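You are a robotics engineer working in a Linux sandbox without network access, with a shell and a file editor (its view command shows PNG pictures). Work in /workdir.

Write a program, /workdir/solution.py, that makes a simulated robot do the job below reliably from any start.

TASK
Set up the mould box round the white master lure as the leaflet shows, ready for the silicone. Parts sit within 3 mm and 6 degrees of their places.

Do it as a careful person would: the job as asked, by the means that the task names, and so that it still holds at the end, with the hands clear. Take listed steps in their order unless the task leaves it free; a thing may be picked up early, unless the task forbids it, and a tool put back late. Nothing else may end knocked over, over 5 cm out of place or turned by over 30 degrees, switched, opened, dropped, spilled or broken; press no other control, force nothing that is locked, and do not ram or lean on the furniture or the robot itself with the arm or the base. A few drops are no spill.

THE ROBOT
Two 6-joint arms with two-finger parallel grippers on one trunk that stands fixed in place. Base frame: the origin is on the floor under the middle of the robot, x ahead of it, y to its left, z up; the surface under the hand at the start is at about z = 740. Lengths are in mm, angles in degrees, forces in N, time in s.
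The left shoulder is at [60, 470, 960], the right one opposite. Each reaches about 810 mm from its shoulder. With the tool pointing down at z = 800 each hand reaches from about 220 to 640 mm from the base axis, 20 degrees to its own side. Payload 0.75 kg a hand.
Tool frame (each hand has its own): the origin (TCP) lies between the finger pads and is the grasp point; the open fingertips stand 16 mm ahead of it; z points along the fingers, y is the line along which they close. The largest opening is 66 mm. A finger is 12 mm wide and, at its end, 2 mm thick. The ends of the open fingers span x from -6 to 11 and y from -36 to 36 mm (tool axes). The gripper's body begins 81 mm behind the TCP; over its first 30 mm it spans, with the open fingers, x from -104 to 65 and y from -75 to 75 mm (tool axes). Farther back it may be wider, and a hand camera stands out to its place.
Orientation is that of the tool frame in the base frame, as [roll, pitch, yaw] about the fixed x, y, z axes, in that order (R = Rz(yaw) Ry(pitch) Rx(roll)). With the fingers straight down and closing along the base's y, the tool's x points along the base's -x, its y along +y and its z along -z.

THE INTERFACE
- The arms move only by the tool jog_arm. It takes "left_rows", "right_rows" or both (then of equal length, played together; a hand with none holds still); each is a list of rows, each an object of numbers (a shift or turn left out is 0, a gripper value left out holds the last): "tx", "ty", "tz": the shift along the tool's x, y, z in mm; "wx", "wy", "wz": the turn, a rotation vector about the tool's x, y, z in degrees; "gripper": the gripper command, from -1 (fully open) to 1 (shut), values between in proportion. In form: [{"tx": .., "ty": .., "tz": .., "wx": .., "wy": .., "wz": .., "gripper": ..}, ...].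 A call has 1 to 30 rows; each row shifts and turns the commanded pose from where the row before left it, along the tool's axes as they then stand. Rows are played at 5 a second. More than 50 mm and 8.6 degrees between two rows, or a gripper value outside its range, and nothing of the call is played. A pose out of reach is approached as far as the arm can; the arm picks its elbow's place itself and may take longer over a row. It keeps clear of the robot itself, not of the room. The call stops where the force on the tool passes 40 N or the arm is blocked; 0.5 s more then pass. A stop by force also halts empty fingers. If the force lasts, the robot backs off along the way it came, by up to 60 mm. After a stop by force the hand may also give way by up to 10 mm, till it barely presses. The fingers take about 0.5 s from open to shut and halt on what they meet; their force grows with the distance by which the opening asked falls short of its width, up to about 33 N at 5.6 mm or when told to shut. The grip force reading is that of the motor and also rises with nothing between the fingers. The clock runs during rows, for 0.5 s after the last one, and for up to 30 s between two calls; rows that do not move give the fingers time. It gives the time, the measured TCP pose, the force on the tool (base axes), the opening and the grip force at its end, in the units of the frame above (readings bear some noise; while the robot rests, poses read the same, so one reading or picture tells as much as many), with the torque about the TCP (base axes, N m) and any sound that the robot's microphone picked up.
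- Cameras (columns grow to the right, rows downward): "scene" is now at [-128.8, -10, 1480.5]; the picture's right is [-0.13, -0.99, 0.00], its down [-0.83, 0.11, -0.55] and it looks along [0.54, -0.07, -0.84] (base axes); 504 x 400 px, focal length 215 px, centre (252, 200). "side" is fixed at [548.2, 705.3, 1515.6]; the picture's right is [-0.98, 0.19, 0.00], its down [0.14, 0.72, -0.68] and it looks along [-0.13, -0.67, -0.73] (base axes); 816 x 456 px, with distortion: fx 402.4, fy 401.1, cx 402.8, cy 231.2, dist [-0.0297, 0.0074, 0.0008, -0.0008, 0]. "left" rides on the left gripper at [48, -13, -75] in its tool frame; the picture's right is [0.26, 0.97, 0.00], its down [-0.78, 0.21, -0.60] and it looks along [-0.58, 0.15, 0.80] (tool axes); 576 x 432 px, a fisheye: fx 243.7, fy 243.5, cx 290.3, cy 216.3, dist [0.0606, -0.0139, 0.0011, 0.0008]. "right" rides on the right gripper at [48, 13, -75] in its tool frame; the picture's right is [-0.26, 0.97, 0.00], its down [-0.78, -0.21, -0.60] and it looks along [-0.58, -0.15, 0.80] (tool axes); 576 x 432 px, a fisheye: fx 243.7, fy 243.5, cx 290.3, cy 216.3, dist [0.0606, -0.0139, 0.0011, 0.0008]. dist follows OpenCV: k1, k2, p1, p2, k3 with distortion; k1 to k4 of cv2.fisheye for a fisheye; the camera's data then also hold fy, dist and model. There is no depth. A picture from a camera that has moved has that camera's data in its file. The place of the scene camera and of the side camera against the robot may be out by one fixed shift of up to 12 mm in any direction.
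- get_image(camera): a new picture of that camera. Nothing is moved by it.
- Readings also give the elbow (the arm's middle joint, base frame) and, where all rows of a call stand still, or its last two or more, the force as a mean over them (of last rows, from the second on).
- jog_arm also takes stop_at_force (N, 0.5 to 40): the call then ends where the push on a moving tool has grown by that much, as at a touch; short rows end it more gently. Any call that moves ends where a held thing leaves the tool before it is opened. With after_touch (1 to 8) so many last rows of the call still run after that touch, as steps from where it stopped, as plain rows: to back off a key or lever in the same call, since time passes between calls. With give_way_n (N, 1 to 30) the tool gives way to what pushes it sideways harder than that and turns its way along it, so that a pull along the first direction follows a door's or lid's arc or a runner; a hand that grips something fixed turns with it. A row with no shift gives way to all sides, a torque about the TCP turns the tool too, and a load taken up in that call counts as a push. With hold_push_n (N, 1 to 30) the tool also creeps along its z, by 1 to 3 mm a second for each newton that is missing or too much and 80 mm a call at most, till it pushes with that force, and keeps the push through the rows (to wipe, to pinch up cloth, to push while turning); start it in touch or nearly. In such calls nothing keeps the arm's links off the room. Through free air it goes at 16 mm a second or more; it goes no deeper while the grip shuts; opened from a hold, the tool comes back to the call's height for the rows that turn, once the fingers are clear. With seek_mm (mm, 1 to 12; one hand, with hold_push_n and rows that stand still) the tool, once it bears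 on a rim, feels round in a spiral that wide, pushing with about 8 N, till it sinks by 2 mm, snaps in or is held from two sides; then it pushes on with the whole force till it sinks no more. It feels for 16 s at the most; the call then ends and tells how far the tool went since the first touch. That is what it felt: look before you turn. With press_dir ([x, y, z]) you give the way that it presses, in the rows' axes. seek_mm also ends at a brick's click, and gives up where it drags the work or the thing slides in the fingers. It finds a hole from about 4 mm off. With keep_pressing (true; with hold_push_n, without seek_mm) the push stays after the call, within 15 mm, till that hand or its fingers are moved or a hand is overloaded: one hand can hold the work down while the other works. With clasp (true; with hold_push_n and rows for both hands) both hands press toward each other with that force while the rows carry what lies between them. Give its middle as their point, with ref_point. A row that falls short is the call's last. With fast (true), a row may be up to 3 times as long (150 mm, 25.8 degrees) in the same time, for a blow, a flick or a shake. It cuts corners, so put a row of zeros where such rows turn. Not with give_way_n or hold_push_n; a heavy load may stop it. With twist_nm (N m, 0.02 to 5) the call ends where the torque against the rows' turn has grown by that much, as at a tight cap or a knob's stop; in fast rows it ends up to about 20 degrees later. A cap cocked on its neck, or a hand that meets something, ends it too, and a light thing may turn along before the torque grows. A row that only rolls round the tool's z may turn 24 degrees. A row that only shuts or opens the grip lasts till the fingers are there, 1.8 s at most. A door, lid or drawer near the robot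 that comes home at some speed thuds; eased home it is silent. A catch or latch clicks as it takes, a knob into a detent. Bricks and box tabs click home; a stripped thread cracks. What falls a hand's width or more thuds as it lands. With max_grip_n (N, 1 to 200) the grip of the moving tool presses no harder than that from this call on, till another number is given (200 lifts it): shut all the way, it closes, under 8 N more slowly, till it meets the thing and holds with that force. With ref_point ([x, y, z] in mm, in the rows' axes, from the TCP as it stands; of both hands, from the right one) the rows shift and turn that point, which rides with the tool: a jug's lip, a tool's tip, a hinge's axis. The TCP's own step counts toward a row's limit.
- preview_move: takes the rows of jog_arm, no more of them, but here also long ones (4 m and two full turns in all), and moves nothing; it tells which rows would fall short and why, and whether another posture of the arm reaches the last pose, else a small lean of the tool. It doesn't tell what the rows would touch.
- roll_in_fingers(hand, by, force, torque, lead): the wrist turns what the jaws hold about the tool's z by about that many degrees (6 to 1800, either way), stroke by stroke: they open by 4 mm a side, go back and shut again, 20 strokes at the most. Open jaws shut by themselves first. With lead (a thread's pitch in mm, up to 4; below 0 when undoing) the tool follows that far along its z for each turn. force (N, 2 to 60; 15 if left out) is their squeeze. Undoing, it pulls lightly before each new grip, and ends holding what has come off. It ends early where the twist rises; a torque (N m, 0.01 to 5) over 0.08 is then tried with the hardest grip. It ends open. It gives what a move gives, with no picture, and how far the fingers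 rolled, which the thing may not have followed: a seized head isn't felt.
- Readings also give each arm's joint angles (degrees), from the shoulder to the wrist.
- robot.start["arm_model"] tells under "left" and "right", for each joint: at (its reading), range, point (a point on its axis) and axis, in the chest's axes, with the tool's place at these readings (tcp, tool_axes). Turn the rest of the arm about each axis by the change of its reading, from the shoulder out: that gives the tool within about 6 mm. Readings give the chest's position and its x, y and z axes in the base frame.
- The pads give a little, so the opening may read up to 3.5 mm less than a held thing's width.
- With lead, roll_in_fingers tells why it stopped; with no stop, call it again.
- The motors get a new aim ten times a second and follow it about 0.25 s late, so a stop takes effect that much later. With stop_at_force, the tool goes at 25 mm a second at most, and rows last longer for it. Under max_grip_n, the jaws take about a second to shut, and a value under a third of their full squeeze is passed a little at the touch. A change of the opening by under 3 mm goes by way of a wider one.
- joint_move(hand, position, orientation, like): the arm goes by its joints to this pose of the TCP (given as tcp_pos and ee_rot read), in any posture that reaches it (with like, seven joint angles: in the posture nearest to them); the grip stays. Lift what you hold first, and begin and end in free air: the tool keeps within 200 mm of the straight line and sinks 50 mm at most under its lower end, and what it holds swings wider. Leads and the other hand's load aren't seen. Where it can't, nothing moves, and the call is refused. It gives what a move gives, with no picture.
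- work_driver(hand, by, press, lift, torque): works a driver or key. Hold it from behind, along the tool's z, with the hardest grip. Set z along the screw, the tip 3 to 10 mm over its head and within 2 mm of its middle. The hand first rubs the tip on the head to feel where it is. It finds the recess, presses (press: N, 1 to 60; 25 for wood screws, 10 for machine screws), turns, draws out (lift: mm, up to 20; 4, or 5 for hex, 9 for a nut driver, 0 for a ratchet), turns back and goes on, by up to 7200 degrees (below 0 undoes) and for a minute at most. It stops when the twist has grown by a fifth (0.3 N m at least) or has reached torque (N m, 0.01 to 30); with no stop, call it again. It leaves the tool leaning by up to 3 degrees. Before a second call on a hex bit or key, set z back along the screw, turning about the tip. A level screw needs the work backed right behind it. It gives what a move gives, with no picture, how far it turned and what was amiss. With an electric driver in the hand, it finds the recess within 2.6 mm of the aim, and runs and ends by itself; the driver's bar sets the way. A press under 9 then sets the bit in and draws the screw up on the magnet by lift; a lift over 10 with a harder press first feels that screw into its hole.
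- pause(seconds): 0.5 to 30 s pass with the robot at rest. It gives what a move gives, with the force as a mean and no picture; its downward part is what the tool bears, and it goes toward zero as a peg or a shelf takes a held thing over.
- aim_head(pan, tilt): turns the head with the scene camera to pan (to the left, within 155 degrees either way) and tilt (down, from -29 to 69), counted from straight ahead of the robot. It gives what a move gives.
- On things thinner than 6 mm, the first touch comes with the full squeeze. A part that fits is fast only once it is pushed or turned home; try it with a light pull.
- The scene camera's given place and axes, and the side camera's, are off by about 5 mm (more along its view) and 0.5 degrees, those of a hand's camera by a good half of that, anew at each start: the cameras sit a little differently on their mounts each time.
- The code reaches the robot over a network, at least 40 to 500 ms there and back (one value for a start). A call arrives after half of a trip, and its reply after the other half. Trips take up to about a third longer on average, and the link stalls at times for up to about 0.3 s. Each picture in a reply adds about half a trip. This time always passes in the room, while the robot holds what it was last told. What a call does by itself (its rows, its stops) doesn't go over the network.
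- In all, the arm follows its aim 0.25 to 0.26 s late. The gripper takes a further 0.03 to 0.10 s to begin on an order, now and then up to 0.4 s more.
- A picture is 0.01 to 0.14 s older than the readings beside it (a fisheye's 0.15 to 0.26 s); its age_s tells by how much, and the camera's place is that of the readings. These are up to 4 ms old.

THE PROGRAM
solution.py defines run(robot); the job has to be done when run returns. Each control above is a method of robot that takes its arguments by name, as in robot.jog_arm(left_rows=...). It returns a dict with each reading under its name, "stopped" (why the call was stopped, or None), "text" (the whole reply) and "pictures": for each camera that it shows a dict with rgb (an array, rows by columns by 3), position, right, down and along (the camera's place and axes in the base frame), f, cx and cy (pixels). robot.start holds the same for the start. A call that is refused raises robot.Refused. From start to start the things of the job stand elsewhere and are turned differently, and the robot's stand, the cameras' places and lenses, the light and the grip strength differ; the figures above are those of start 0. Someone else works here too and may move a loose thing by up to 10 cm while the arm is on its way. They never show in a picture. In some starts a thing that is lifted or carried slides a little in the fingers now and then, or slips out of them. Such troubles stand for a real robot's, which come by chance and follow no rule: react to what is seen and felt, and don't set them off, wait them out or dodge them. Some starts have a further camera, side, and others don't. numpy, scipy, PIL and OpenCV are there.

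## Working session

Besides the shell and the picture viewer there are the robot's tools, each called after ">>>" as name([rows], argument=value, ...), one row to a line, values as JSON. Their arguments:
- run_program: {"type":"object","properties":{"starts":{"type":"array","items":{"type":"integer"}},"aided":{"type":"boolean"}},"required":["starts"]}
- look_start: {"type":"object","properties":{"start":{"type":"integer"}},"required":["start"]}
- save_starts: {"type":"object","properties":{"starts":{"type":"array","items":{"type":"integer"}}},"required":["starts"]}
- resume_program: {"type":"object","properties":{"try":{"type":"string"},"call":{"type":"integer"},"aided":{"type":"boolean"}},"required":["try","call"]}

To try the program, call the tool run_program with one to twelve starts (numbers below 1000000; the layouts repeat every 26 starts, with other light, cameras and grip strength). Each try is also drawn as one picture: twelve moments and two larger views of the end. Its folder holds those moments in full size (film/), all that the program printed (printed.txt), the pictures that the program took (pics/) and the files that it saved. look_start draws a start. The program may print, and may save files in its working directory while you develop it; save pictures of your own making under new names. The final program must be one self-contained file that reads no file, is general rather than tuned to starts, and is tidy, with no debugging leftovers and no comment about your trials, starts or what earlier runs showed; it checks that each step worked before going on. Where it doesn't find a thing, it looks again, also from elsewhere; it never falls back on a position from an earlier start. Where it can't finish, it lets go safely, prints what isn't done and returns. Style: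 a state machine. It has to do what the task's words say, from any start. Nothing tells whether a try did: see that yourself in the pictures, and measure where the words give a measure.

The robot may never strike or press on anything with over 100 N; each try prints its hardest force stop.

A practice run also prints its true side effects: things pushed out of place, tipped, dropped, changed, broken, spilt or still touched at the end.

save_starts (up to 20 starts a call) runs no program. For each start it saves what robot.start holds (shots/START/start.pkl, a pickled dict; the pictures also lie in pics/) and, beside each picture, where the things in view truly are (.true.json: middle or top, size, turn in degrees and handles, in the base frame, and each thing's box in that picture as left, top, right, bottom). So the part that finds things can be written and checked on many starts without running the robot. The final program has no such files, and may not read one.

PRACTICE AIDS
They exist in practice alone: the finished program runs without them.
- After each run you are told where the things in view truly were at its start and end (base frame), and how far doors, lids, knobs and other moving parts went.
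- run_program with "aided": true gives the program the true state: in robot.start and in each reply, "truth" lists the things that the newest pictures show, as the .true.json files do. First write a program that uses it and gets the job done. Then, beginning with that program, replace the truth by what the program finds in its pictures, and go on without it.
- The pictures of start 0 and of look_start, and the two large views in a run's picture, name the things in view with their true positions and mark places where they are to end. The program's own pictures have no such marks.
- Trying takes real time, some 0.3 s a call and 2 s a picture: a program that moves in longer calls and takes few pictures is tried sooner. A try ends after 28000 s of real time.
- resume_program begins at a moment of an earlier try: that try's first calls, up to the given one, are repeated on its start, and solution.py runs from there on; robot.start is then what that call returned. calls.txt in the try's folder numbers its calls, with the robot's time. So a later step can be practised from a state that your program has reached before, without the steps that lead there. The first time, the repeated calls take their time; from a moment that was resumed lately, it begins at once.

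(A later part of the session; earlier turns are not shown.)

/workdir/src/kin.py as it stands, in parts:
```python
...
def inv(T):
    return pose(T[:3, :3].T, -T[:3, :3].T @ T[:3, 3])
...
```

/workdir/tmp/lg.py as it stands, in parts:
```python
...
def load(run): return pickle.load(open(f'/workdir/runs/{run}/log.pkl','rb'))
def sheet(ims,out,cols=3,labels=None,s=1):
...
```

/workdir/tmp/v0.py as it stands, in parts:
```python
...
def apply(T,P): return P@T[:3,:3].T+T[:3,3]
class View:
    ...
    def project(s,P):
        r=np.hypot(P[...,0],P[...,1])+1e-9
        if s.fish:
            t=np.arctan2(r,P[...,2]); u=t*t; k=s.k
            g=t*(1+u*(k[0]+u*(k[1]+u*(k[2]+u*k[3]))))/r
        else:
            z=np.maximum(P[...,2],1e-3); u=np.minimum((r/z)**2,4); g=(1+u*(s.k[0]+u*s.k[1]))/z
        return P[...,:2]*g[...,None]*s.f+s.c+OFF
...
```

View /workdir/tmp/a.png

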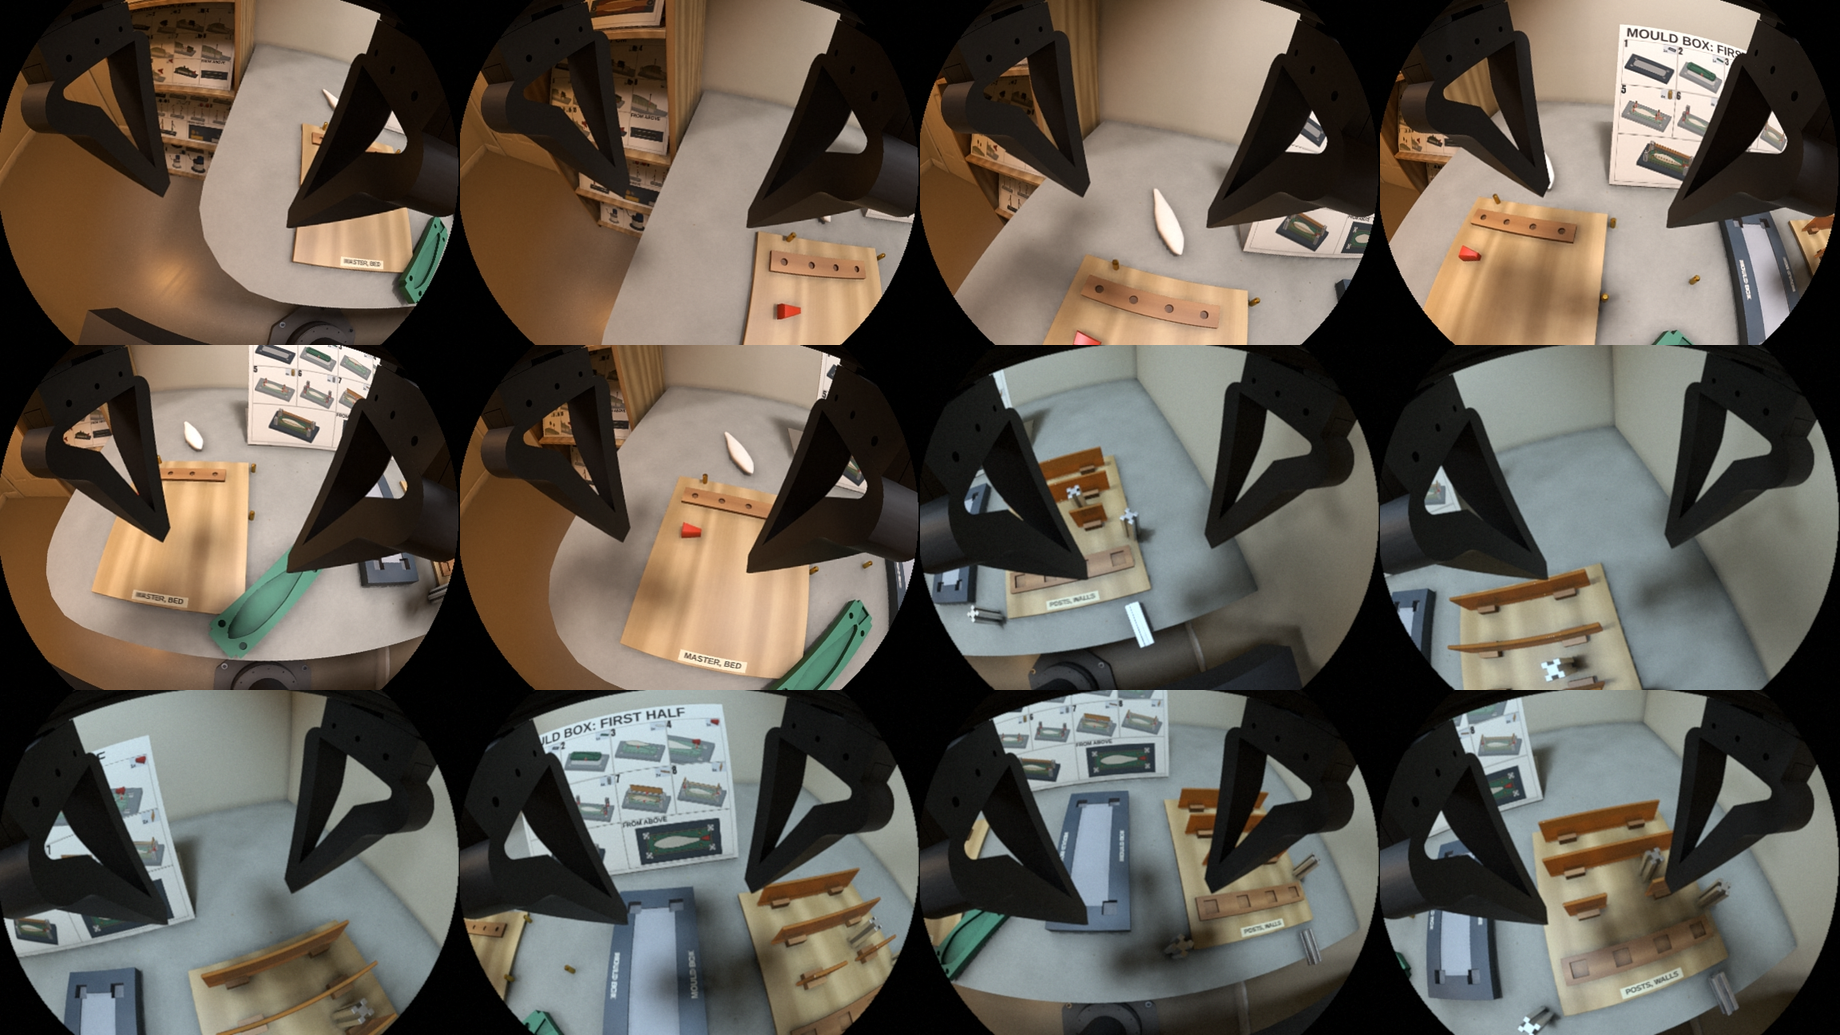

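```bash
cd /workdir; ls . src tmp runs; wc -l src/* tmp/*.py
```

```text
.:
pics
runs
shots
solution.py
src
start0
tmp

runs:
003_start0
004_start0
004_start6
005_start1
005_start10
005_start11
005_start14
005_start16
005_start18
005_start2
005_start20
005_start22
005_start3
005_start4
005_start5

src:
exp2.py
exp3.py
explib.py
kin.py

tmp:
a.png
b.png
bd1.py
bd2.py
bed.pkl
bl.py
c.png
d.png
g.py
kin0.py
lay.py
lg.py
pl1.py
pl2.py
reach.py
sheet.py
sides0.png
sides1.png
sides2.png
up.py
v0.py
   36 src/exp2.py
   36 src/exp3.py
   58 src/explib.py
   54 src/kin.py
   27 tmp/bd1.py
   31 tmp/bd2.py
   12 tmp/bl.py
    8 tmp/g.py
   15 tmp/kin0.py
   16 tmp/lay.py
   12 tmp/lg.py
   17 tmp/pl1.py
   31 tmp/pl2.py
   20 tmp/reach.py
   10 tmp/sheet.py
    8 tmp/up.py
  128 tmp/v0.py
  519 total
```

```bash
cd /workdir; cat src/kin.py src/explib.py src/exp3.py
```

```text
import numpy as np, cv2, time, pickle
from scipy.spatial.transform import Rotation as Rot

def Rx(a):
    c, s = np.cos(np.radians(a)), np.sin(np.radians(a))
    return np.array([[1., 0, 0], [0, c, -s], [0, s, c]])
def Ry(a):
    c, s = np.cos(np.radians(a)), np.sin(np.radians(a))
    return np.array([[c, 0, s], [0, 1., 0], [-s, 0, c]])
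def Rz(a):
    c, s = np.cos(np.radians(a)), np.sin(np.radians(a))
    return np.array([[c, -s, 0], [s, c, 0], [0, 0, 1.]])
def pose(R=None, p=(0, 0, 0)):
    T = np.eye(4)
    if R is not None: T[:3, :3] = R
    T[:3, 3] = p
    return T
def inv(T):
    return pose(T[:3, :3].T, -T[:3, :3].T @ T[:3, 3])
def rotvec(R): return np.degrees(Rot.from_matrix(R).as_rotvec())
def rotmat(w): return cv2.Rodrigues(np.radians(np.asarray(w, float)))[0]
def wrap(a): return (a + 180.) % 360. - 180.
DOWN = np.diag([-1., 1, -1])
def down(yaw=0, pitch=0): return Rz(yaw) @ Ry(pitch) @ DOWN
SIGN = {'left': -1, 'right': 1}
UPPER, BEND, FORE, HAND = 305.85, 11.225, 300., 199.75
LO = np.array([-175, -104, 2, -175, -105, -175.]); HI = np.array([175, 70, 178, 175, 126, 175.])
def shoulder(h): return np.array([60., -470. * SIGN[h], 960.])
def fk(h, q):
    s = SIGN[h]
    A = Rz(s * q[0]); B = A @ Ry(q[1] + q[2])
    w = shoulder(h) + A @ Ry(q[1] + BEND)[:, 2] * UPPER + B[:, 2] * FORE
    R = B @ Rz(s * q[3]) @ Ry(q[4]) @ Rz(s * q[5])
    return pose(R, w + R[:, 2] * HAND)
def ik(h, T):
    s = SIGN[h]
    w = T[:3, 3] - T[:3, 2] * HAND - shoulder(h)
    d = np.linalg.norm(w)
    c = (d * d - UPPER ** 2 - FORE ** 2) / (2 * UPPER * FORE)
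    if abs(c) > 1: return None
    e = np.arccos(c)
    a = np.arctan2(np.hypot(w[0], w[1]), w[2]) - np.arctan2(FORE * np.sin(e), UPPER + FORE * c)
    az = np.degrees(np.arctan2(w[1], w[0]))
    q1, q2 = np.degrees(a) - BEND, np.degrees(e) + BEND
    M = (Rz(az) @ Ry(q1 + q2)).T @ T[:3, :3]
    return np.array([s * az, q1, q2, s * np.degrees(np.arctan2(M[1, 2], M[0, 2])), np.degrees(np.arccos(np.clip(M[2, 2], -1, 1))), s * np.degrees(np.arctan2(M[2, 1], -M[2, 0]))])
def jac(h, q):
    T = fk(h, q); J = np.zeros((6, 6))
    for i in range(6):
        d = np.zeros(6); d[i] = .01; U = fk(h, q + d)
        J[:3, i] = (U[:3, 3] - T[:3, 3]) / .01; J[3:, i] = rotvec(U[:3, :3] @ T[:3, :3].T) / .01
    return J
def reading(r, h): return pose(Rot.from_euler('xyz', r[h + '_ee_rot'], degrees=True).as_matrix(), r[h + '_tcp_pos'])
def joints(r, h): return np.delete(np.array(r[h + '_joint angles'], float), 2)
class X:
    def __init__(s, robot):
        s.r = robot; s.last = robot.start; s.cmd = {h: reading(robot.start, h) for h in SIGN}; s.log = []
    def rec(s, kind, h, r, t0, **k):
        s.last = r
        s.log.append(dict(kind=kind, h=h, r=r, cmd=s.cmd[h].copy(), **k))
        qc = ik(h, s.cmd[h]); q = joints(r, h)
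        print(len(s.log) - 1, kind, h[0], r['clock'], 'dp', np.round(np.array(r[h + '_tcp_pos']) - s.cmd[h][:3, 3], 1), 'dq', np.round(q - qc, 1) if qc is not None else None, 'F', r.get(h + '_mean force', r[h + '_wrist_force']), r[h + '_opening'], r['stopped'] or '', '%.1f' % (time.time() - t0))
    def rows(s, h, T, speed=40, turn=8):
        T0 = s.cmd[h]; w = rotvec(T0[:3, :3].T @ T[:3, :3]); d = T[:3, 3] - T0[:3, 3]
        n = int(max(1, np.ceil(np.linalg.norm(d) / speed), np.ceil(np.linalg.norm(w) / turn)))
        rows = []; R = T0[:3, :3]
        for i in range(n):
            t = R.T @ d / n
            rows.append(dict(zip(('tx', 'ty', 'tz', 'wx', 'wy', 'wz'), map(float, [*t, *(w / n)]))))
            R = R @ rotmat(w / n)
        return rows
    def go(s, h, T, speed=40, g=None, wait=0, **k):
        q = ik(h, T)
        if q is None or q[2] < 22 or (q < LO).any() or (q > HI).any():
            print('UNREACHABLE', h, T[:3, 3], q); return None
        rows = s.rows(h, T, speed) + [{'tx': 0.}] * wait
        if g is not None: rows[0] = dict(rows[0], gripper=g)
        t0 = time.time(); r = s.r.jog_arm(**{h + '_rows': rows}, **k); s.cmd[h] = T.copy(); s.rec('go', h, r, t0)
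        return r
    def pic(s, h, tag=''):
        r = s.r.get_image(camera=h)
        s.log.append(dict(kind='pic', h=h, r=s.last, pic=r['pictures'][h], truth=r.get('truth'), cmd=s.cmd.get(h), tag=tag))
        print(len(s.log) - 1, 'pic', h, tag)
    def truth(s, name):
        return [t for t in s.r.start['truth'] if t['name'] == name]
    def save(s): pickle.dump(s.log, open('log.pkl', 'wb'))
    def jrows(s, h, q1):
        q0 = ik(h, s.cmd[h]); n = 1
        while True:
            Ts = [fk(h, q0 + (q1 - q0) * i / n) for i in range(n + 1)]
            D = [inv(a) @ b for a, b in zip(Ts, Ts[1:])]
            if max(np.linalg.norm(d[:3, 3]) for d in D) < 48 and max(np.linalg.norm(rotvec(d[:3, :3])) for d in D) < 8.4 and np.abs(q1 - q0).max() / n < 10: break
            n += 1
        return [dict(zip(('tx', 'ty', 'tz', 'wx', 'wy', 'wz'), map(float, [*d[:3, 3], *rotvec(d[:3, :3])]))) for d in D], Ts
    def ok(s, h, T):
        q = ik(h, T)
        return q is not None and q[2] > 25 and (q > LO + 5).all() and (q < HI - 5).all() and q[4] > 15
    def jgo(s, goals, g=None, wait=0):
        rows = {}
        for h, T in goals.items():
            rows[h], Ts = s.jrows(h, ik(h, T))
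            if g is not None: rows[h][0]['gripper'] = g
        n = max(map(len, rows.values())) + wait
        for h in rows: rows[h] += [{'tx': 0.}] * (n - len(rows[h]))
        for i in range(0, n, 30):
            t0 = time.time(); r = s.r.jog_arm(**{h + '_rows': v[i:i + 30] for h, v in rows.items()})
            if r['stopped'] or 'short' in r['text']: print(r['text']); raise RuntimeError('stopped')
        for h, T in goals.items(): s.cmd[h] = T.copy(); s.rec('go', h, r, t0)
        return r
def aim(h, target, dist, az, tilt, spin=0):
    R = Rz(az) @ Ry(-tilt) @ DOWN @ Rz(spin); cam = np.array([48, 13 * SIGN[h], -75.]); al = np.array([-.3, -.1 * SIGN[h], .95])
    return pose(R, np.array(target) - R @ (cam + al * dist))
def run(robot):
    print('T0', time.time())
    x = X(robot)
    try: body(x)
    finally: x.save(); print('T1', time.time())
def body(x):
    rng = np.random.default_rng(int(x.r.start['left_tcp_pos'][0] * 10))
    def m(h, p, az, tilt): return pose(Rz(az * SIGN[h]) @ Ry(-tilt) @ DOWN, (p[0], -SIGN[h] * p[1], p[2]))
    x.jgo({h: m(h, (330, 330, 980), 0, 0) for h in SIGN})
    x.jgo({h: m(h, (300, 480, 960), 0, -5) for h in SIGN}, wait=1)
    x.r.aim_head(pan=0, tilt=45); x.pic('scene', 'survey')
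    for h in SIGN: x.pic(h, 'survey')
    for p, az, tilt in (((520, 480, 940), 0, 5), ((560, 300, 950), 0, 15), ((480, 150, 940), 10, 10), ((330, 170, 950), 10, -5), ((400, 320, 940), 0, -5)):
        x.jgo({h: m(h, p, az, tilt) for h in SIGN}, wait=1)
        for h in SIGN: x.pic(h, 'survey')
    for g in (-.4, .3, 1):
        x.jgo({h: x.cmd[h] for h in SIGN}, g=g, wait=5)
        for h in SIGN: x.pic(h, 'finger')
    x.jgo({h: m(h, (330, 400, 950), 0, 0) for h in SIGN}, g=-1)
    things = {(t['name'], tuple(t['centre'])): t for e in x.log if e['kind'] == 'pic' for t in e['truth']}
    things = list(things.values()); rng.shuffle(things); count = {}
    home = {h: x.cmd[h].copy() for h in SIGN}; last = None
    for t in sorted(things, key=lambda t: t['centre'][1]):
        c = np.array(t['centre'], float); h = 'left' if c[1] > 0 else 'right'
        key = (t['name'], t['tilt'] > 45); count[key] = count.get(key, 0) + 1
        if count[key] > (2 if 'post' in t['name'] or 'peg' in t['name'] else 1): continue
        d = c - shoulder(h); az0 = np.degrees(np.arctan2(d[1], d[0]))
        for _ in range(100):
            G = aim(h, c, 200 if 'plate' in t['name'] else 165 if 'post' in t['name'] or 'wall' in t['name'] else 150, az0 + rng.uniform(-70, 70), rng.uniform(-10, 35))
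            if x.ok(h, G) and G[2, 3] > (850 if h == 'right' else 825) and (G[0, 3] < 560 or abs(G[1, 3] + 80) > 380) and G[1, 3] > -520: break
        else: continue
        if last and last != h: x.jgo({last: home[last]})
        last = h
        _, Ts = x.jrows(h, ik(h, G))
        if min(T[2, 3] for T in Ts) < min(G[2, 3], x.cmd[h][2, 3]) - 5: x.jgo({h: home[h]})
        x.jgo({h: G}, wait=1); x.pic(h, t['name'])
```

```bash
cd /workdir; cat tmp/v0.py tmp/lg.py tmp/pl2.py
```

```text
import sys; sys.path.insert(0,'/workdir/src')
from kin import *
from lg import load, sheet
np.set_printoptions(suppress=True,linewidth=200,precision=2)
def apply(T,P): return P@T[:3,:3].T+T[:3,3]
class View:
    def __init__(s,pic):
        s.rgb=pic['rgb']; s.f=np.array([pic['f'],pic.get('fy',pic['f'])]); s.c=np.array([pic['cx'],pic['cy']]); s.k=np.array(pic.get('dist',[0]*5),float); s.fish=pic.get('model')=='fisheye'
        U,_,Vt=np.linalg.svd(np.column_stack([pic['right'],pic['down'],pic['along']]))
        s.T=pose(U@Vt,pic['position'])
        s.log=np.log(cv2.GaussianBlur(s.rgb.astype(np.float32),(0,0),.7)+12)
        s.lin=cv2.GaussianBlur(s.rgb.astype(np.float32),(0,0),.6)/60
    def project(s,P):
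        r=np.hypot(P[...,0],P[...,1])+1e-9
        if s.fish:
            t=np.arctan2(r,P[...,2]); u=t*t; k=s.k
            g=t*(1+u*(k[0]+u*(k[1]+u*(k[2]+u*k[3]))))/r
        else:
            z=np.maximum(P[...,2],1e-3); u=np.minimum((r/z)**2,4); g=(1+u*(s.k[0]+u*s.k[1]))/z
        return P[...,:2]*g[...,None]*s.f+s.c+OFF
    def rays(s,uv):
        x=(np.asarray(uv,float)-s.c-OFF)/s.f; d=np.linalg.norm(x,axis=-1)+1e-9; t=d.copy(); k=s.k
        for _ in range(8):
            u=t*t; t=d/(1+u*(k[0]+u*(k[1]+(u*(k[2]+u*k[3]) if s.fish else 0))))
        if not s.fish: t=np.arctan(t)
        return np.concatenate([x*(np.sin(t)/d)[...,None],np.cos(t)[...,None]],-1)
OFF=0.
def sample(img,uv):
    uv=uv.astype(np.float32); return cv2.remap(img,uv[...,0],uv[...,1],cv2.INTER_LINEAR,borderMode=cv2.BORDER_REPLICATE)
def delta(d): return pose(rotmat(d[3:]),d[:3])
def line(a,b,step=4,n=None,trim=1.):
    a,b=np.array(a,float),np.array(b,float); L=np.linalg.norm(b-a)
    n=n or max(2,int(L/step)); t=np.linspace(trim/L,1-trim/L,n)[:,None]
    return a+t*(b-a),np.tile((b-a)/L,(n,1))
def cat(ls): return np.vstack([l[0] for l in ls]),np.vstack([l[1] for l in ls])
def normals(v,M,P,D):
    uv=v.project(apply(M,P)); t=v.project(apply(M,P+.1*D))-uv; t/=np.linalg.norm(t,axis=1)[:,None]+1e-12
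    return uv,np.c_[t[:,1],-t[:,0]]
def fingers(v):
    g=cv2.GaussianBlur(v.rgb,(0,0),1.5).astype(int)
    m=((g.max(2)<62)&(g[...,2]-g[...,0]<6)&(g[...,1]-g[...,0]<8)).astype(np.uint8)
    m=cv2.morphologyEx(m,cv2.MORPH_OPEN,np.ones((7,7),np.uint8))
    return cv2.dilate(m,np.ones((7,7),np.uint8))
def profiles(v,uv,n,R,img=None):
    s=np.arange(-R-1,R+1.01,.5); t=np.c_[-n[:,1],n[:,0]]
    I=sum(sample(v.log if img is None else img,uv[:,None]+s[None,:,None]*n[:,None]+k*t[:,None]) for k in(-1,0,1))/3
    G=(I[:,4:]-I[:,:-4])/2
    m=G.mean(2); return s[2:-2],np.sqrt(m*m+4*((G-m[...,None])**2).mean(2))
def jacob(v,M,P,n):
    uv=v.project(apply(M,P)); J=np.zeros((len(P),6))
    for i in range(6):
        d=np.zeros(6); d[i]=.01; J[:,i]=((v.project(apply(M@delta(d),P))-uv)*n).sum(1)/.01
    return J
def valid(v,uv,M,P):
    H,W=v.rgb.shape[:2]
    if not hasattr(v,'mask'): v.mask=fingers(v)
    ok=(uv[:,0]>3)&(uv[:,0]<W-4)&(uv[:,1]>3)&(uv[:,1]<H-4)&(np.linalg.norm(uv-v.c,axis=1)<278)
    ok[ok]=v.mask[uv[ok,1].astype(int),uv[ok,0].astype(int)]==0
    return ok
def peaks(v,uv,n,R):
    s,E=profiles(v,uv,n,R+1,v.lin)
    pk=(E[:,1:-1]>=E[:,:-2])&(E[:,1:-1]>E[:,2:])
    sc=np.where(pk,E[:,1:-1]*np.exp(-.5*(s[1:-1]/R)**2*2),0); k=sc.argmax(1)+1; i=np.arange(len(k))
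    a,b,c=E[i,k-1],E[i,k],E[i,k+1]
    return s[k]+.25*(a-c)/np.minimum(a-2*b+c,-1e-6),np.where(sc.max(1)>0,b,0)
def fit(v,M,model,prior,rng=np.random.default_rng(0),coarse=True,Rs=(4,3,2,2,2)):
    """M: model->camera; prior: 6x6 factor of the spread in model axes"""
    for scale in ((1,.6,.3,.15) if coarse else ()):
        P,D=model(inv(M)[:3,3]); uv,n=normals(v,M,P,D); ok=valid(v,uv,M,P); P,uv,n=P[ok],uv[ok],n[ok]
        if len(P)<10: return M,0
        J=jacob(v,M,P,n); d=rng.normal(size=(3000,6))@prior.T*scale*rng.uniform(.2,1.3,(3000,1)); d[0]=0
        o=d@J.T; R=int(min(40,np.percentile(np.abs(o),97)+3)); s,E=profiles(v,uv,n,R)
        E=np.minimum(E/.1,1); E=cv2.GaussianBlur(E,(0,1),max(1,R/5))
        k=np.clip(np.round((o+R)*2).astype(int),0,len(s)-1)
        M=M@delta(d[E[np.arange(len(P)),k].sum(1).argmax()])
    for R in Rs:
        P,D=model(inv(M)[:3,3]); uv,n=normals(v,M,P,D); ok=valid(v,uv,M,P); P,uv,n=P[ok],uv[ok],n[ok]
        if len(P)<10: return M,0
        o,e=peaks(v,uv,n,R); J=jacob(v,M,P,n); d=np.zeros(6)
        for _ in range(5):
            w=np.minimum(e/.1,1)**2/(1+((o-J@d)/(R*.3))**2)**2
            d=np.linalg.solve(J.T@(J*w[:,None])+.1*np.linalg.inv(prior@prior.T),J.T@(w*o))
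        M=M@delta(d)
    return M,((np.abs(o-J@d)<.8)&(e>.04)).mean()
def draw(v,M,model,z=2,col=(255,0,255),im=None):
    P,D=model(inv(M)[:3,3]); uv=v.project(apply(M,P))
    if im is None: im=cv2.resize(v.rgb,None,fx=z,fy=z,interpolation=cv2.INTER_CUBIC)
    for p in uv:
        if np.abs(p).max()<2000: cv2.circle(im,tuple(np.round(((p+.5)*z-.5)*16).astype(int)),12,col,-1,cv2.LINE_AA,4)
    return im
def rectify(v,M,x0,x1,y0,y1,z=0,res=6):
    X,Y=np.meshgrid(np.arange(x0,x1,1/res),np.arange(y1,y0,-1/res))
    uv=v.project(apply(M,np.stack([X,Y,0*X+z],-1))).astype(np.float32)
    return cv2.remap(v.rgb,uv[...,0],uv[...,1],cv2.INTER_CUBIC)
def campri(M,t=5,r=3):
    """spread of the camera pose about the wrist, in model axes"""
    A=np.zeros((6,6)); W=pose(None,(0,0,0))
    for i in range(6):
        d=np.zeros(6); d[i]=.01; X=inv(M)@delta(d)@M; A[:,i]=np.r_[X[:3,3],rotvec(X[:3,:3])]/.01
    return A@np.diag([t]*3+[r]*3)
from scipy.optimize import least_squares
def bundle(views,Ms,mk,par,free,lens=False,iters=3,R=2,emin=.05):
    """mk(par,cam)->(P,D) with a fixed count for fixed cam"""
    par=dict(par); Ms=list(Ms)
    for it in range(iters):
        obs=[]
        for v,M in zip(views,Ms):
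            cam=inv(M)[:3,3]; P,D=mk(par,cam); uv,n=normals(v,M,P,D); ok=valid(v,uv,M,P)
            o,e=peaks(v,uv,n,R); ok&=e>emin
            obs.append((cam,ok,(uv+o[:,None]*n)[ok],n[ok],np.minimum(e[ok]/.12,1)))
        nf=len(free)+(5 if lens else 0); H=np.zeros((nf,nf)); g=np.zeros(nf); keep=[]; res=[]
        for v,M,(cam,ok,t,n,w) in zip(views,Ms,obs):
            def r(p,M=M): return ((v.project(apply(M,mk(p,cam)[0][ok]))-t)*n).sum(1)
            r0=r(par); A=[(r({**par,k:par[k]+.01})-r0)/.01 for k in free]
            if lens:
                for a,i,e in(('f',0,.01),('f',1,.01),('c',0,.01),('c',1,.01),('k',0,1e-5)):
                    getattr(v,a)[i]+=e; A.append((r(par)-r0)/e); getattr(v,a)[i]-=e
            A=np.array(A).T.reshape(len(r0),nf); B=jacob(v,M,mk(par,cam)[0][ok],n); W=w*w/(1+(r0/.6)**2)
            Bi=np.linalg.inv(B.T@(B*W[:,None])+1e-3*np.eye(6)); C=A.T@(B*W[:,None])
            H+=A.T@(A*W[:,None])-C@Bi@C.T; g+=A.T@(W*r0)-C@Bi@B.T@(W*r0); keep.append((Bi,C,B.T@(W*r0))); res.append(r0)
        d=-np.linalg.solve(H+1e-2*np.eye(nf),g)
        for i,k in enumerate(free): par[k]+=d[i]
        for j,(v,(Bi,C,b)) in enumerate(zip(views,keep)):
            Ms[j]=Ms[j]@delta(-Bi@(b+C.T@d))
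            if lens: v.f+=d[-5:-3]; v.c+=d[-3:-1]; v.k[0]+=d[-1]
    sd=np.sqrt(np.diag(np.linalg.inv(H+1e-2*np.eye(nf))))*.4
    print('med res %.3f'%np.median(np.abs(np.concatenate(res))),' '.join('%s=%.2f(%.2f)'%(k,par[k],sd[i]) for i,k in enumerate(free)),(views[0].f,views[0].c,'%.4f'%views[0].k[0]) if lens else '')
    return par,Ms
import pickle,sys,numpy as np,cv2
from PIL import Image, ImageDraw
def load(run): return pickle.load(open(f'/workdir/runs/{run}/log.pkl','rb'))
def sheet(ims,out,cols=3,labels=None,s=1):
    ims=[Image.fromarray(np.ascontiguousarray(i).astype(np.uint8)) for i in ims]
    w,h=int(max(i.width for i in ims)*s),int(max(i.height for i in ims)*s)
    W=Image.new('RGB',(cols*w,((len(ims)+cols-1)//cols)*h))
    for i,im in enumerate(ims):
        if s!=1: im=im.resize((int(im.width*s),int(im.height*s)),Image.LANCZOS)
        if labels: ImageDraw.Draw(im).text((3,3),str(labels[i]),fill=(255,255,0))
        W.paste(im,((i%cols)*w,(i//cols)*h))
    W.save(out)
from v0 import *
P0=dict(a=135,b=60,h=22.5,fa=100.5,fb=29.5,fd=1.5,sx=103.2,sy=32,s=10.4,sd=10)
def mk(p,cam):
    ls=[]
    for s in(1,-1):
        ls+=[line((-130,s*p['b'],0),(130,s*p['b'],0),n=50),line((s*p['a'],-56,0),(s*p['a'],56,0),n=25)]
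        if s*cam[1]>75: ls.append(line((-130,s*p['b'],-p['h']),(130,s*p['b'],-p['h']),n=50))
        if s*cam[0]>150: ls.append(line((s*p['a'],-56,-p['h']),(s*p['a'],56,-p['h']),n=25))
        z=-p['fd'] if s*cam[1]<30 else 0
        ls.append(line((-88,s*p['fb'],z),(88,s*p['fb'],z),n=40))
        z=-p['fd'] if s*cam[0]<100 else 0
        ls.append(line((s*p['fa'],-19,z),(s*p['fa'],19,z),n=12))
        for t in(1,-1):
            x0,x1,y0,y1=s*(p['sx']-p['s']),s*(p['sx']+p['s']),t*(p['sy']-p['s']),t*(p['sy']+p['s'])
            ls+=[line((x1,y0,0),(x1,y1,0),n=10),line((x0,y1,0),(x1,y1,0),n=10),line((x0,t*31,0),(x0,y1,0),n=5),line((s*102,y0,0),(x1,y0,0),n=5)]
            c=np.array([s*103,t*32]); d=(c-cam[:2])*np.array([s,t])/cam[2]
            if .25<d[0]<1.2 and abs(d[1])<.6: ls.append(line((x1,t*29,-p['sd']),(x1,t*35,-p['sd']),n=4))
            if .25<d[1]<1.2 and abs(d[0])<.6: ls.append(line((s*100,y1,-p['sd']),(s*106,y1,-p['sd']),n=4))
    return cat(ls)
if __name__=='__main__':
  L=load('003_start0')
  sets=[([L[i][1]['pictures']['right'] for i in (17,18,19,20)]+[e['pic'] for e in load('004_start0') if e['kind']=='pic' and e['tag'].startswith('plate')][::8],pose(Rz(149),(434,-88,762))),
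  ([e['pic'] for e in load('004_start6') if e['kind']=='pic' and e['tag'].startswith('plate')][::5],pose(Rz(-101),(505,-82,762)))]
  for pics,W in sets:
    V=[View(p) for p in pics]; Ms=[]
    for v in V:
        M=inv(v.T)@W; M,q=fit(v,M,lambda c:mk(P0,c),campri(M)); Ms.append(M); print('%.2f'%q,end=' ')
    fr=[k for k in P0 if k!='a']
    p,M2=bundle(V,Ms,mk,P0,fr,iters=5)
    p,M2=bundle(V,M2,mk,p,fr,lens=True,iters=5)
    if W[0,3]==434: sheet([draw(v,M,lambda c:mk(p,c),z=1.6) for v,M in zip(V[1:5],M2[1:5])],'a.png',2)
```

View /workdir/start0/pics/000_side.png

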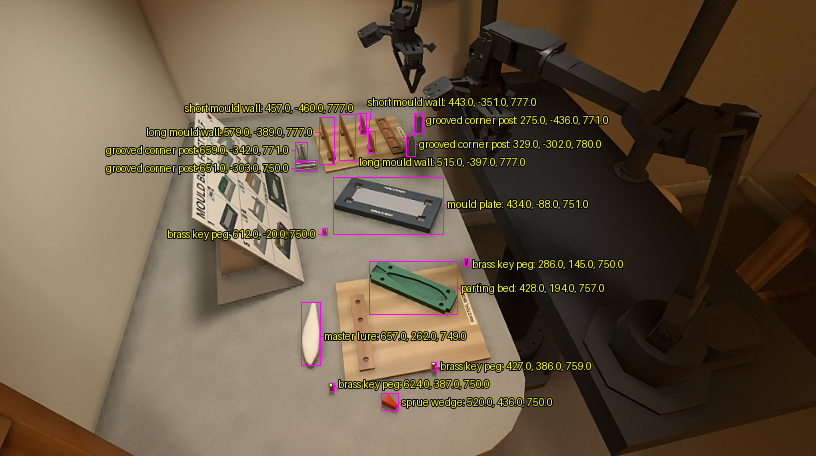

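```bash
cd /workdir; cat tmp/reach.py; ls shots/0 shots/0/pics; python3 -c "
import json
d=json.load(open('shots/0/pics/000_scene.true.json'))
print(json.dumps(d)[:3500])"
```

```text
from v0 import *
import json
def truth(s):
    T={}
    for c in ['side','scene','left','right']:
        for t in json.load(open(f'/workdir/shots/{s}/pics/000_{c}.true.json'))['things']: T[(t['name'],tuple(t['centre']))]=t
    return list(T.values())
def mint(h,p,dirs,dmax=598):
    for t in range(0,75,2):
        for a in dirs:
            z=Rz(a)@np.array([np.sin(np.radians(t)),0,-np.cos(np.radians(t))])
            if np.linalg.norm(p-z*200-shoulder(h))<dmax and np.linalg.norm(p+(0,0,40)-z*200-shoulder(h))<dmax: return t
    return 99
if __name__=='__main__':
  for s in range(26):
    T=truth(s); pl=[t for t in T if t['name']=='mould plate'][0]; y=pl['yaw']; y=(y+0)%180; W=pose(Rz(y),(*pl['centre'][:2],762))
    def f(p,dirs): 
        return '%2d/%2d'%tuple(mint(h,apply(W,np.array(p,float)),[y+d for d in dirs]) for h in('left','right'))
    X=[0,180];Y=[90,270];A=range(0,360,15)
    print('%2d'%s,'(%d,%d,%3d)'%(*pl['centre'][:2],y),'bed',f((0,0,20),X),'| wedge',f((84,0,30),X+Y),f((-84,0,30),X+Y),'| peg',*[f((a,b,35),A) for a in(75,-75) for b in(19,-19)],'| post',*[f((a,b,45),X+Y) for a in(103,-103) for b in(32,-32)],'| long',f((0,32,45),X),f((0,-32,45),X),'| short',f((103,0,45),Y),f((-103,0,45),Y))
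shots/0:
pics
start.pkl

shots/0/pics:
000_left.json
000_left.png
000_left.true.json
000_right.json
000_right.png
000_right.true.json
000_scene.json
000_scene.png
000_scene.true.json
000_side.json
000_side.png
000_side.true.json
{"time_s": 0.0, "things": [{"name": "mould plate", "centre": [434.0, -88.0, 751.0], "size": [270.0, 120.0, 23.0], "yaw": 149.0, "tilt": 0, "foot_top_z": [740.0, 763.0], "box": [227, 154, 278, 212]}, {"name": "parting bed", "centre": [428.0, 194.0, 757.0], "size": [200.0, 58.0, 16.0], "yaw": -38.0, "tilt": 0, "foot_top_z": [749.0, 765.0], "box": [164, 169, 206, 209]}, {"name": "master lure", "centre": [657.0, 262.0, 749.0], "size": [149.0, 37.0, 19.0], "yaw": -94.0, "tilt": 2, "foot_top_z": [736.0, 761.0], "box": [158, 148, 187, 154]}, {"name": "sprue wedge", "centre": [520.0, 436.0, 750.0], "size": [28.0, 20.0, 19.0], "yaw": -47.0, "tilt": 0, "foot_top_z": [740.0, 759.0], "box": [126, 173, 135, 181]}, {"name": "brass key peg", "centre": [624.0, 387.0, 750.0], "size": [9.0, 9.0, 21.0], "yaw": 13.0, "tilt": 0, "foot_top_z": [740.0, 761.0]}, {"name": "brass key peg", "centre": [286.0, 145.0, 750.0], "size": [9.0, 9.0, 21.0], "yaw": -148.0, "tilt": 0, "foot_top_z": [740.0, 761.0]}, {"name": "brass key peg", "centre": [427.0, 386.0, 759.0], "size": [9.0, 9.0, 21.0], "yaw": -154.0, "tilt": 0, "foot_top_z": [749.0, 770.0]}, {"name": "brass key peg", "centre": [612.0, -20.0, 750.0], "size": [9.0, 9.0, 21.0], "yaw": 73.0, "tilt": 0, "foot_top_z": [740.0, 761.0]}, {"name": "grooved corner post", "centre": [275.0, -436.0, 771.0], "size": [20.0, 20.0, 62.0], "yaw": -167.0, "tilt": 0, "foot_top_z": [740.0, 802.0], "box": [343, 194, 356, 208]}, {"name": "grooved corner post", "centre": [651.0, -303.0, 750.0], "size": [20.0, 20.0, 62.0], "yaw": -153.0, "tilt":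 90, "foot_top_z": [740.0, 760.0], "box": [290, 136, 296, 148]}, {"name": "grooved corner post", "centre": [329.0, -302.0, 780.0], "size": [20.0, 20.0, 62.0], "yaw": -87.0, "tilt": 0, "foot_top_z": [749.0, 811.0], "box": [307, 185, 317, 199]}, {"name": "grooved corner post", "centre": [659.0, -342.0, 771.0], "size": [20.0, 20.0, 62.0], "yaw": 110.0, "tilt": 0, "foot_top_z": [740.0, 802.0], "box": [297, 130, 305, 143]}, {"name": "long mould wall", "centre": [579.0, -389.0, 777.0], "size": [194.0, 5.0, 50.0], "yaw": -83.0, "tilt": 0, "foot_top_z": [752.0, 802.0], "box": [294, 138, 336, 154]}, {"name": "long mould wall", "centre": [515.0, -397.0, 777.0], "size": [194.0, 5.0, 50.0], "yaw": -83.0, "tilt": 0, "foot_top_z": [752.0, 802.0], "box": [300, 148, 343, 164]}, {"name": "short mould wall", "centre": [443.0, -351.0, 777.0], "size": [52.0, 5.0, 50.0], "yaw": -83.0, "tilt": 0, "foot_top_z": [752.0, 802.0], "box": [309, 164, 323, 175]}, {"name": "short mould wall", "centre": [457.0, -460.0, 777.0], "size": [52.0, 5.0, 50.0], "yaw": -83.0, "tilt": 0, "foot_top_z": [752.0, 802.0], "box": [332, 159, 347, 170]}]}
```

```bash
cd /workdir/tmp; cat > cl.py <<'E'
from v0 import *
import glob,os
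def closeups(name):
    out=[]
    for d in sorted(glob.glob('/workdir/runs/005_*')):
        for e in load(os.path.basename(d)):
            if e['kind']!='pic' or e['h']=='scene': continue
            v=None
            for t in e['truth'] or []:
                if name in t['name']:
                    v=v or View(e['pic']); c=apply(inv(v.T),np.array(t['centre'],float)); uv=v.project(c)
                    if 40<uv[0]<536 and 30<uv[1]<400: out.append((np.linalg.norm(c),d[-2:],e,t,uv))
    return sorted(out,key=lambda o:o[0])
def crop(im,uv,r,z):
    M=np.array([[z,0,(r-uv[0])*z],[0,z,(r-uv[1])*z]],float); return cv2.warpAffine(im,M,(int(2*r*z),int(2*r*z)),flags=cv2.INTER_CUBIC)
if __name__=='__main__':
    name=sys.argv[1]; n=int(sys.argv[2]); r=int(sys.argv[3]); cols=int(sys.argv[4])
    C=closeups(name)[:n]
    sheet([crop(e['pic']['rgb'],uv,r,1400/cols/2/r) for d,s,e,t,uv in C],'a.png',cols,['%s %s d%d t%d'%(s,e['h'][0],d,t['tilt']) for d,s,e,t,uv in C])
E
python3 cl.py post 24 60 6
```

```text
(no output)
```

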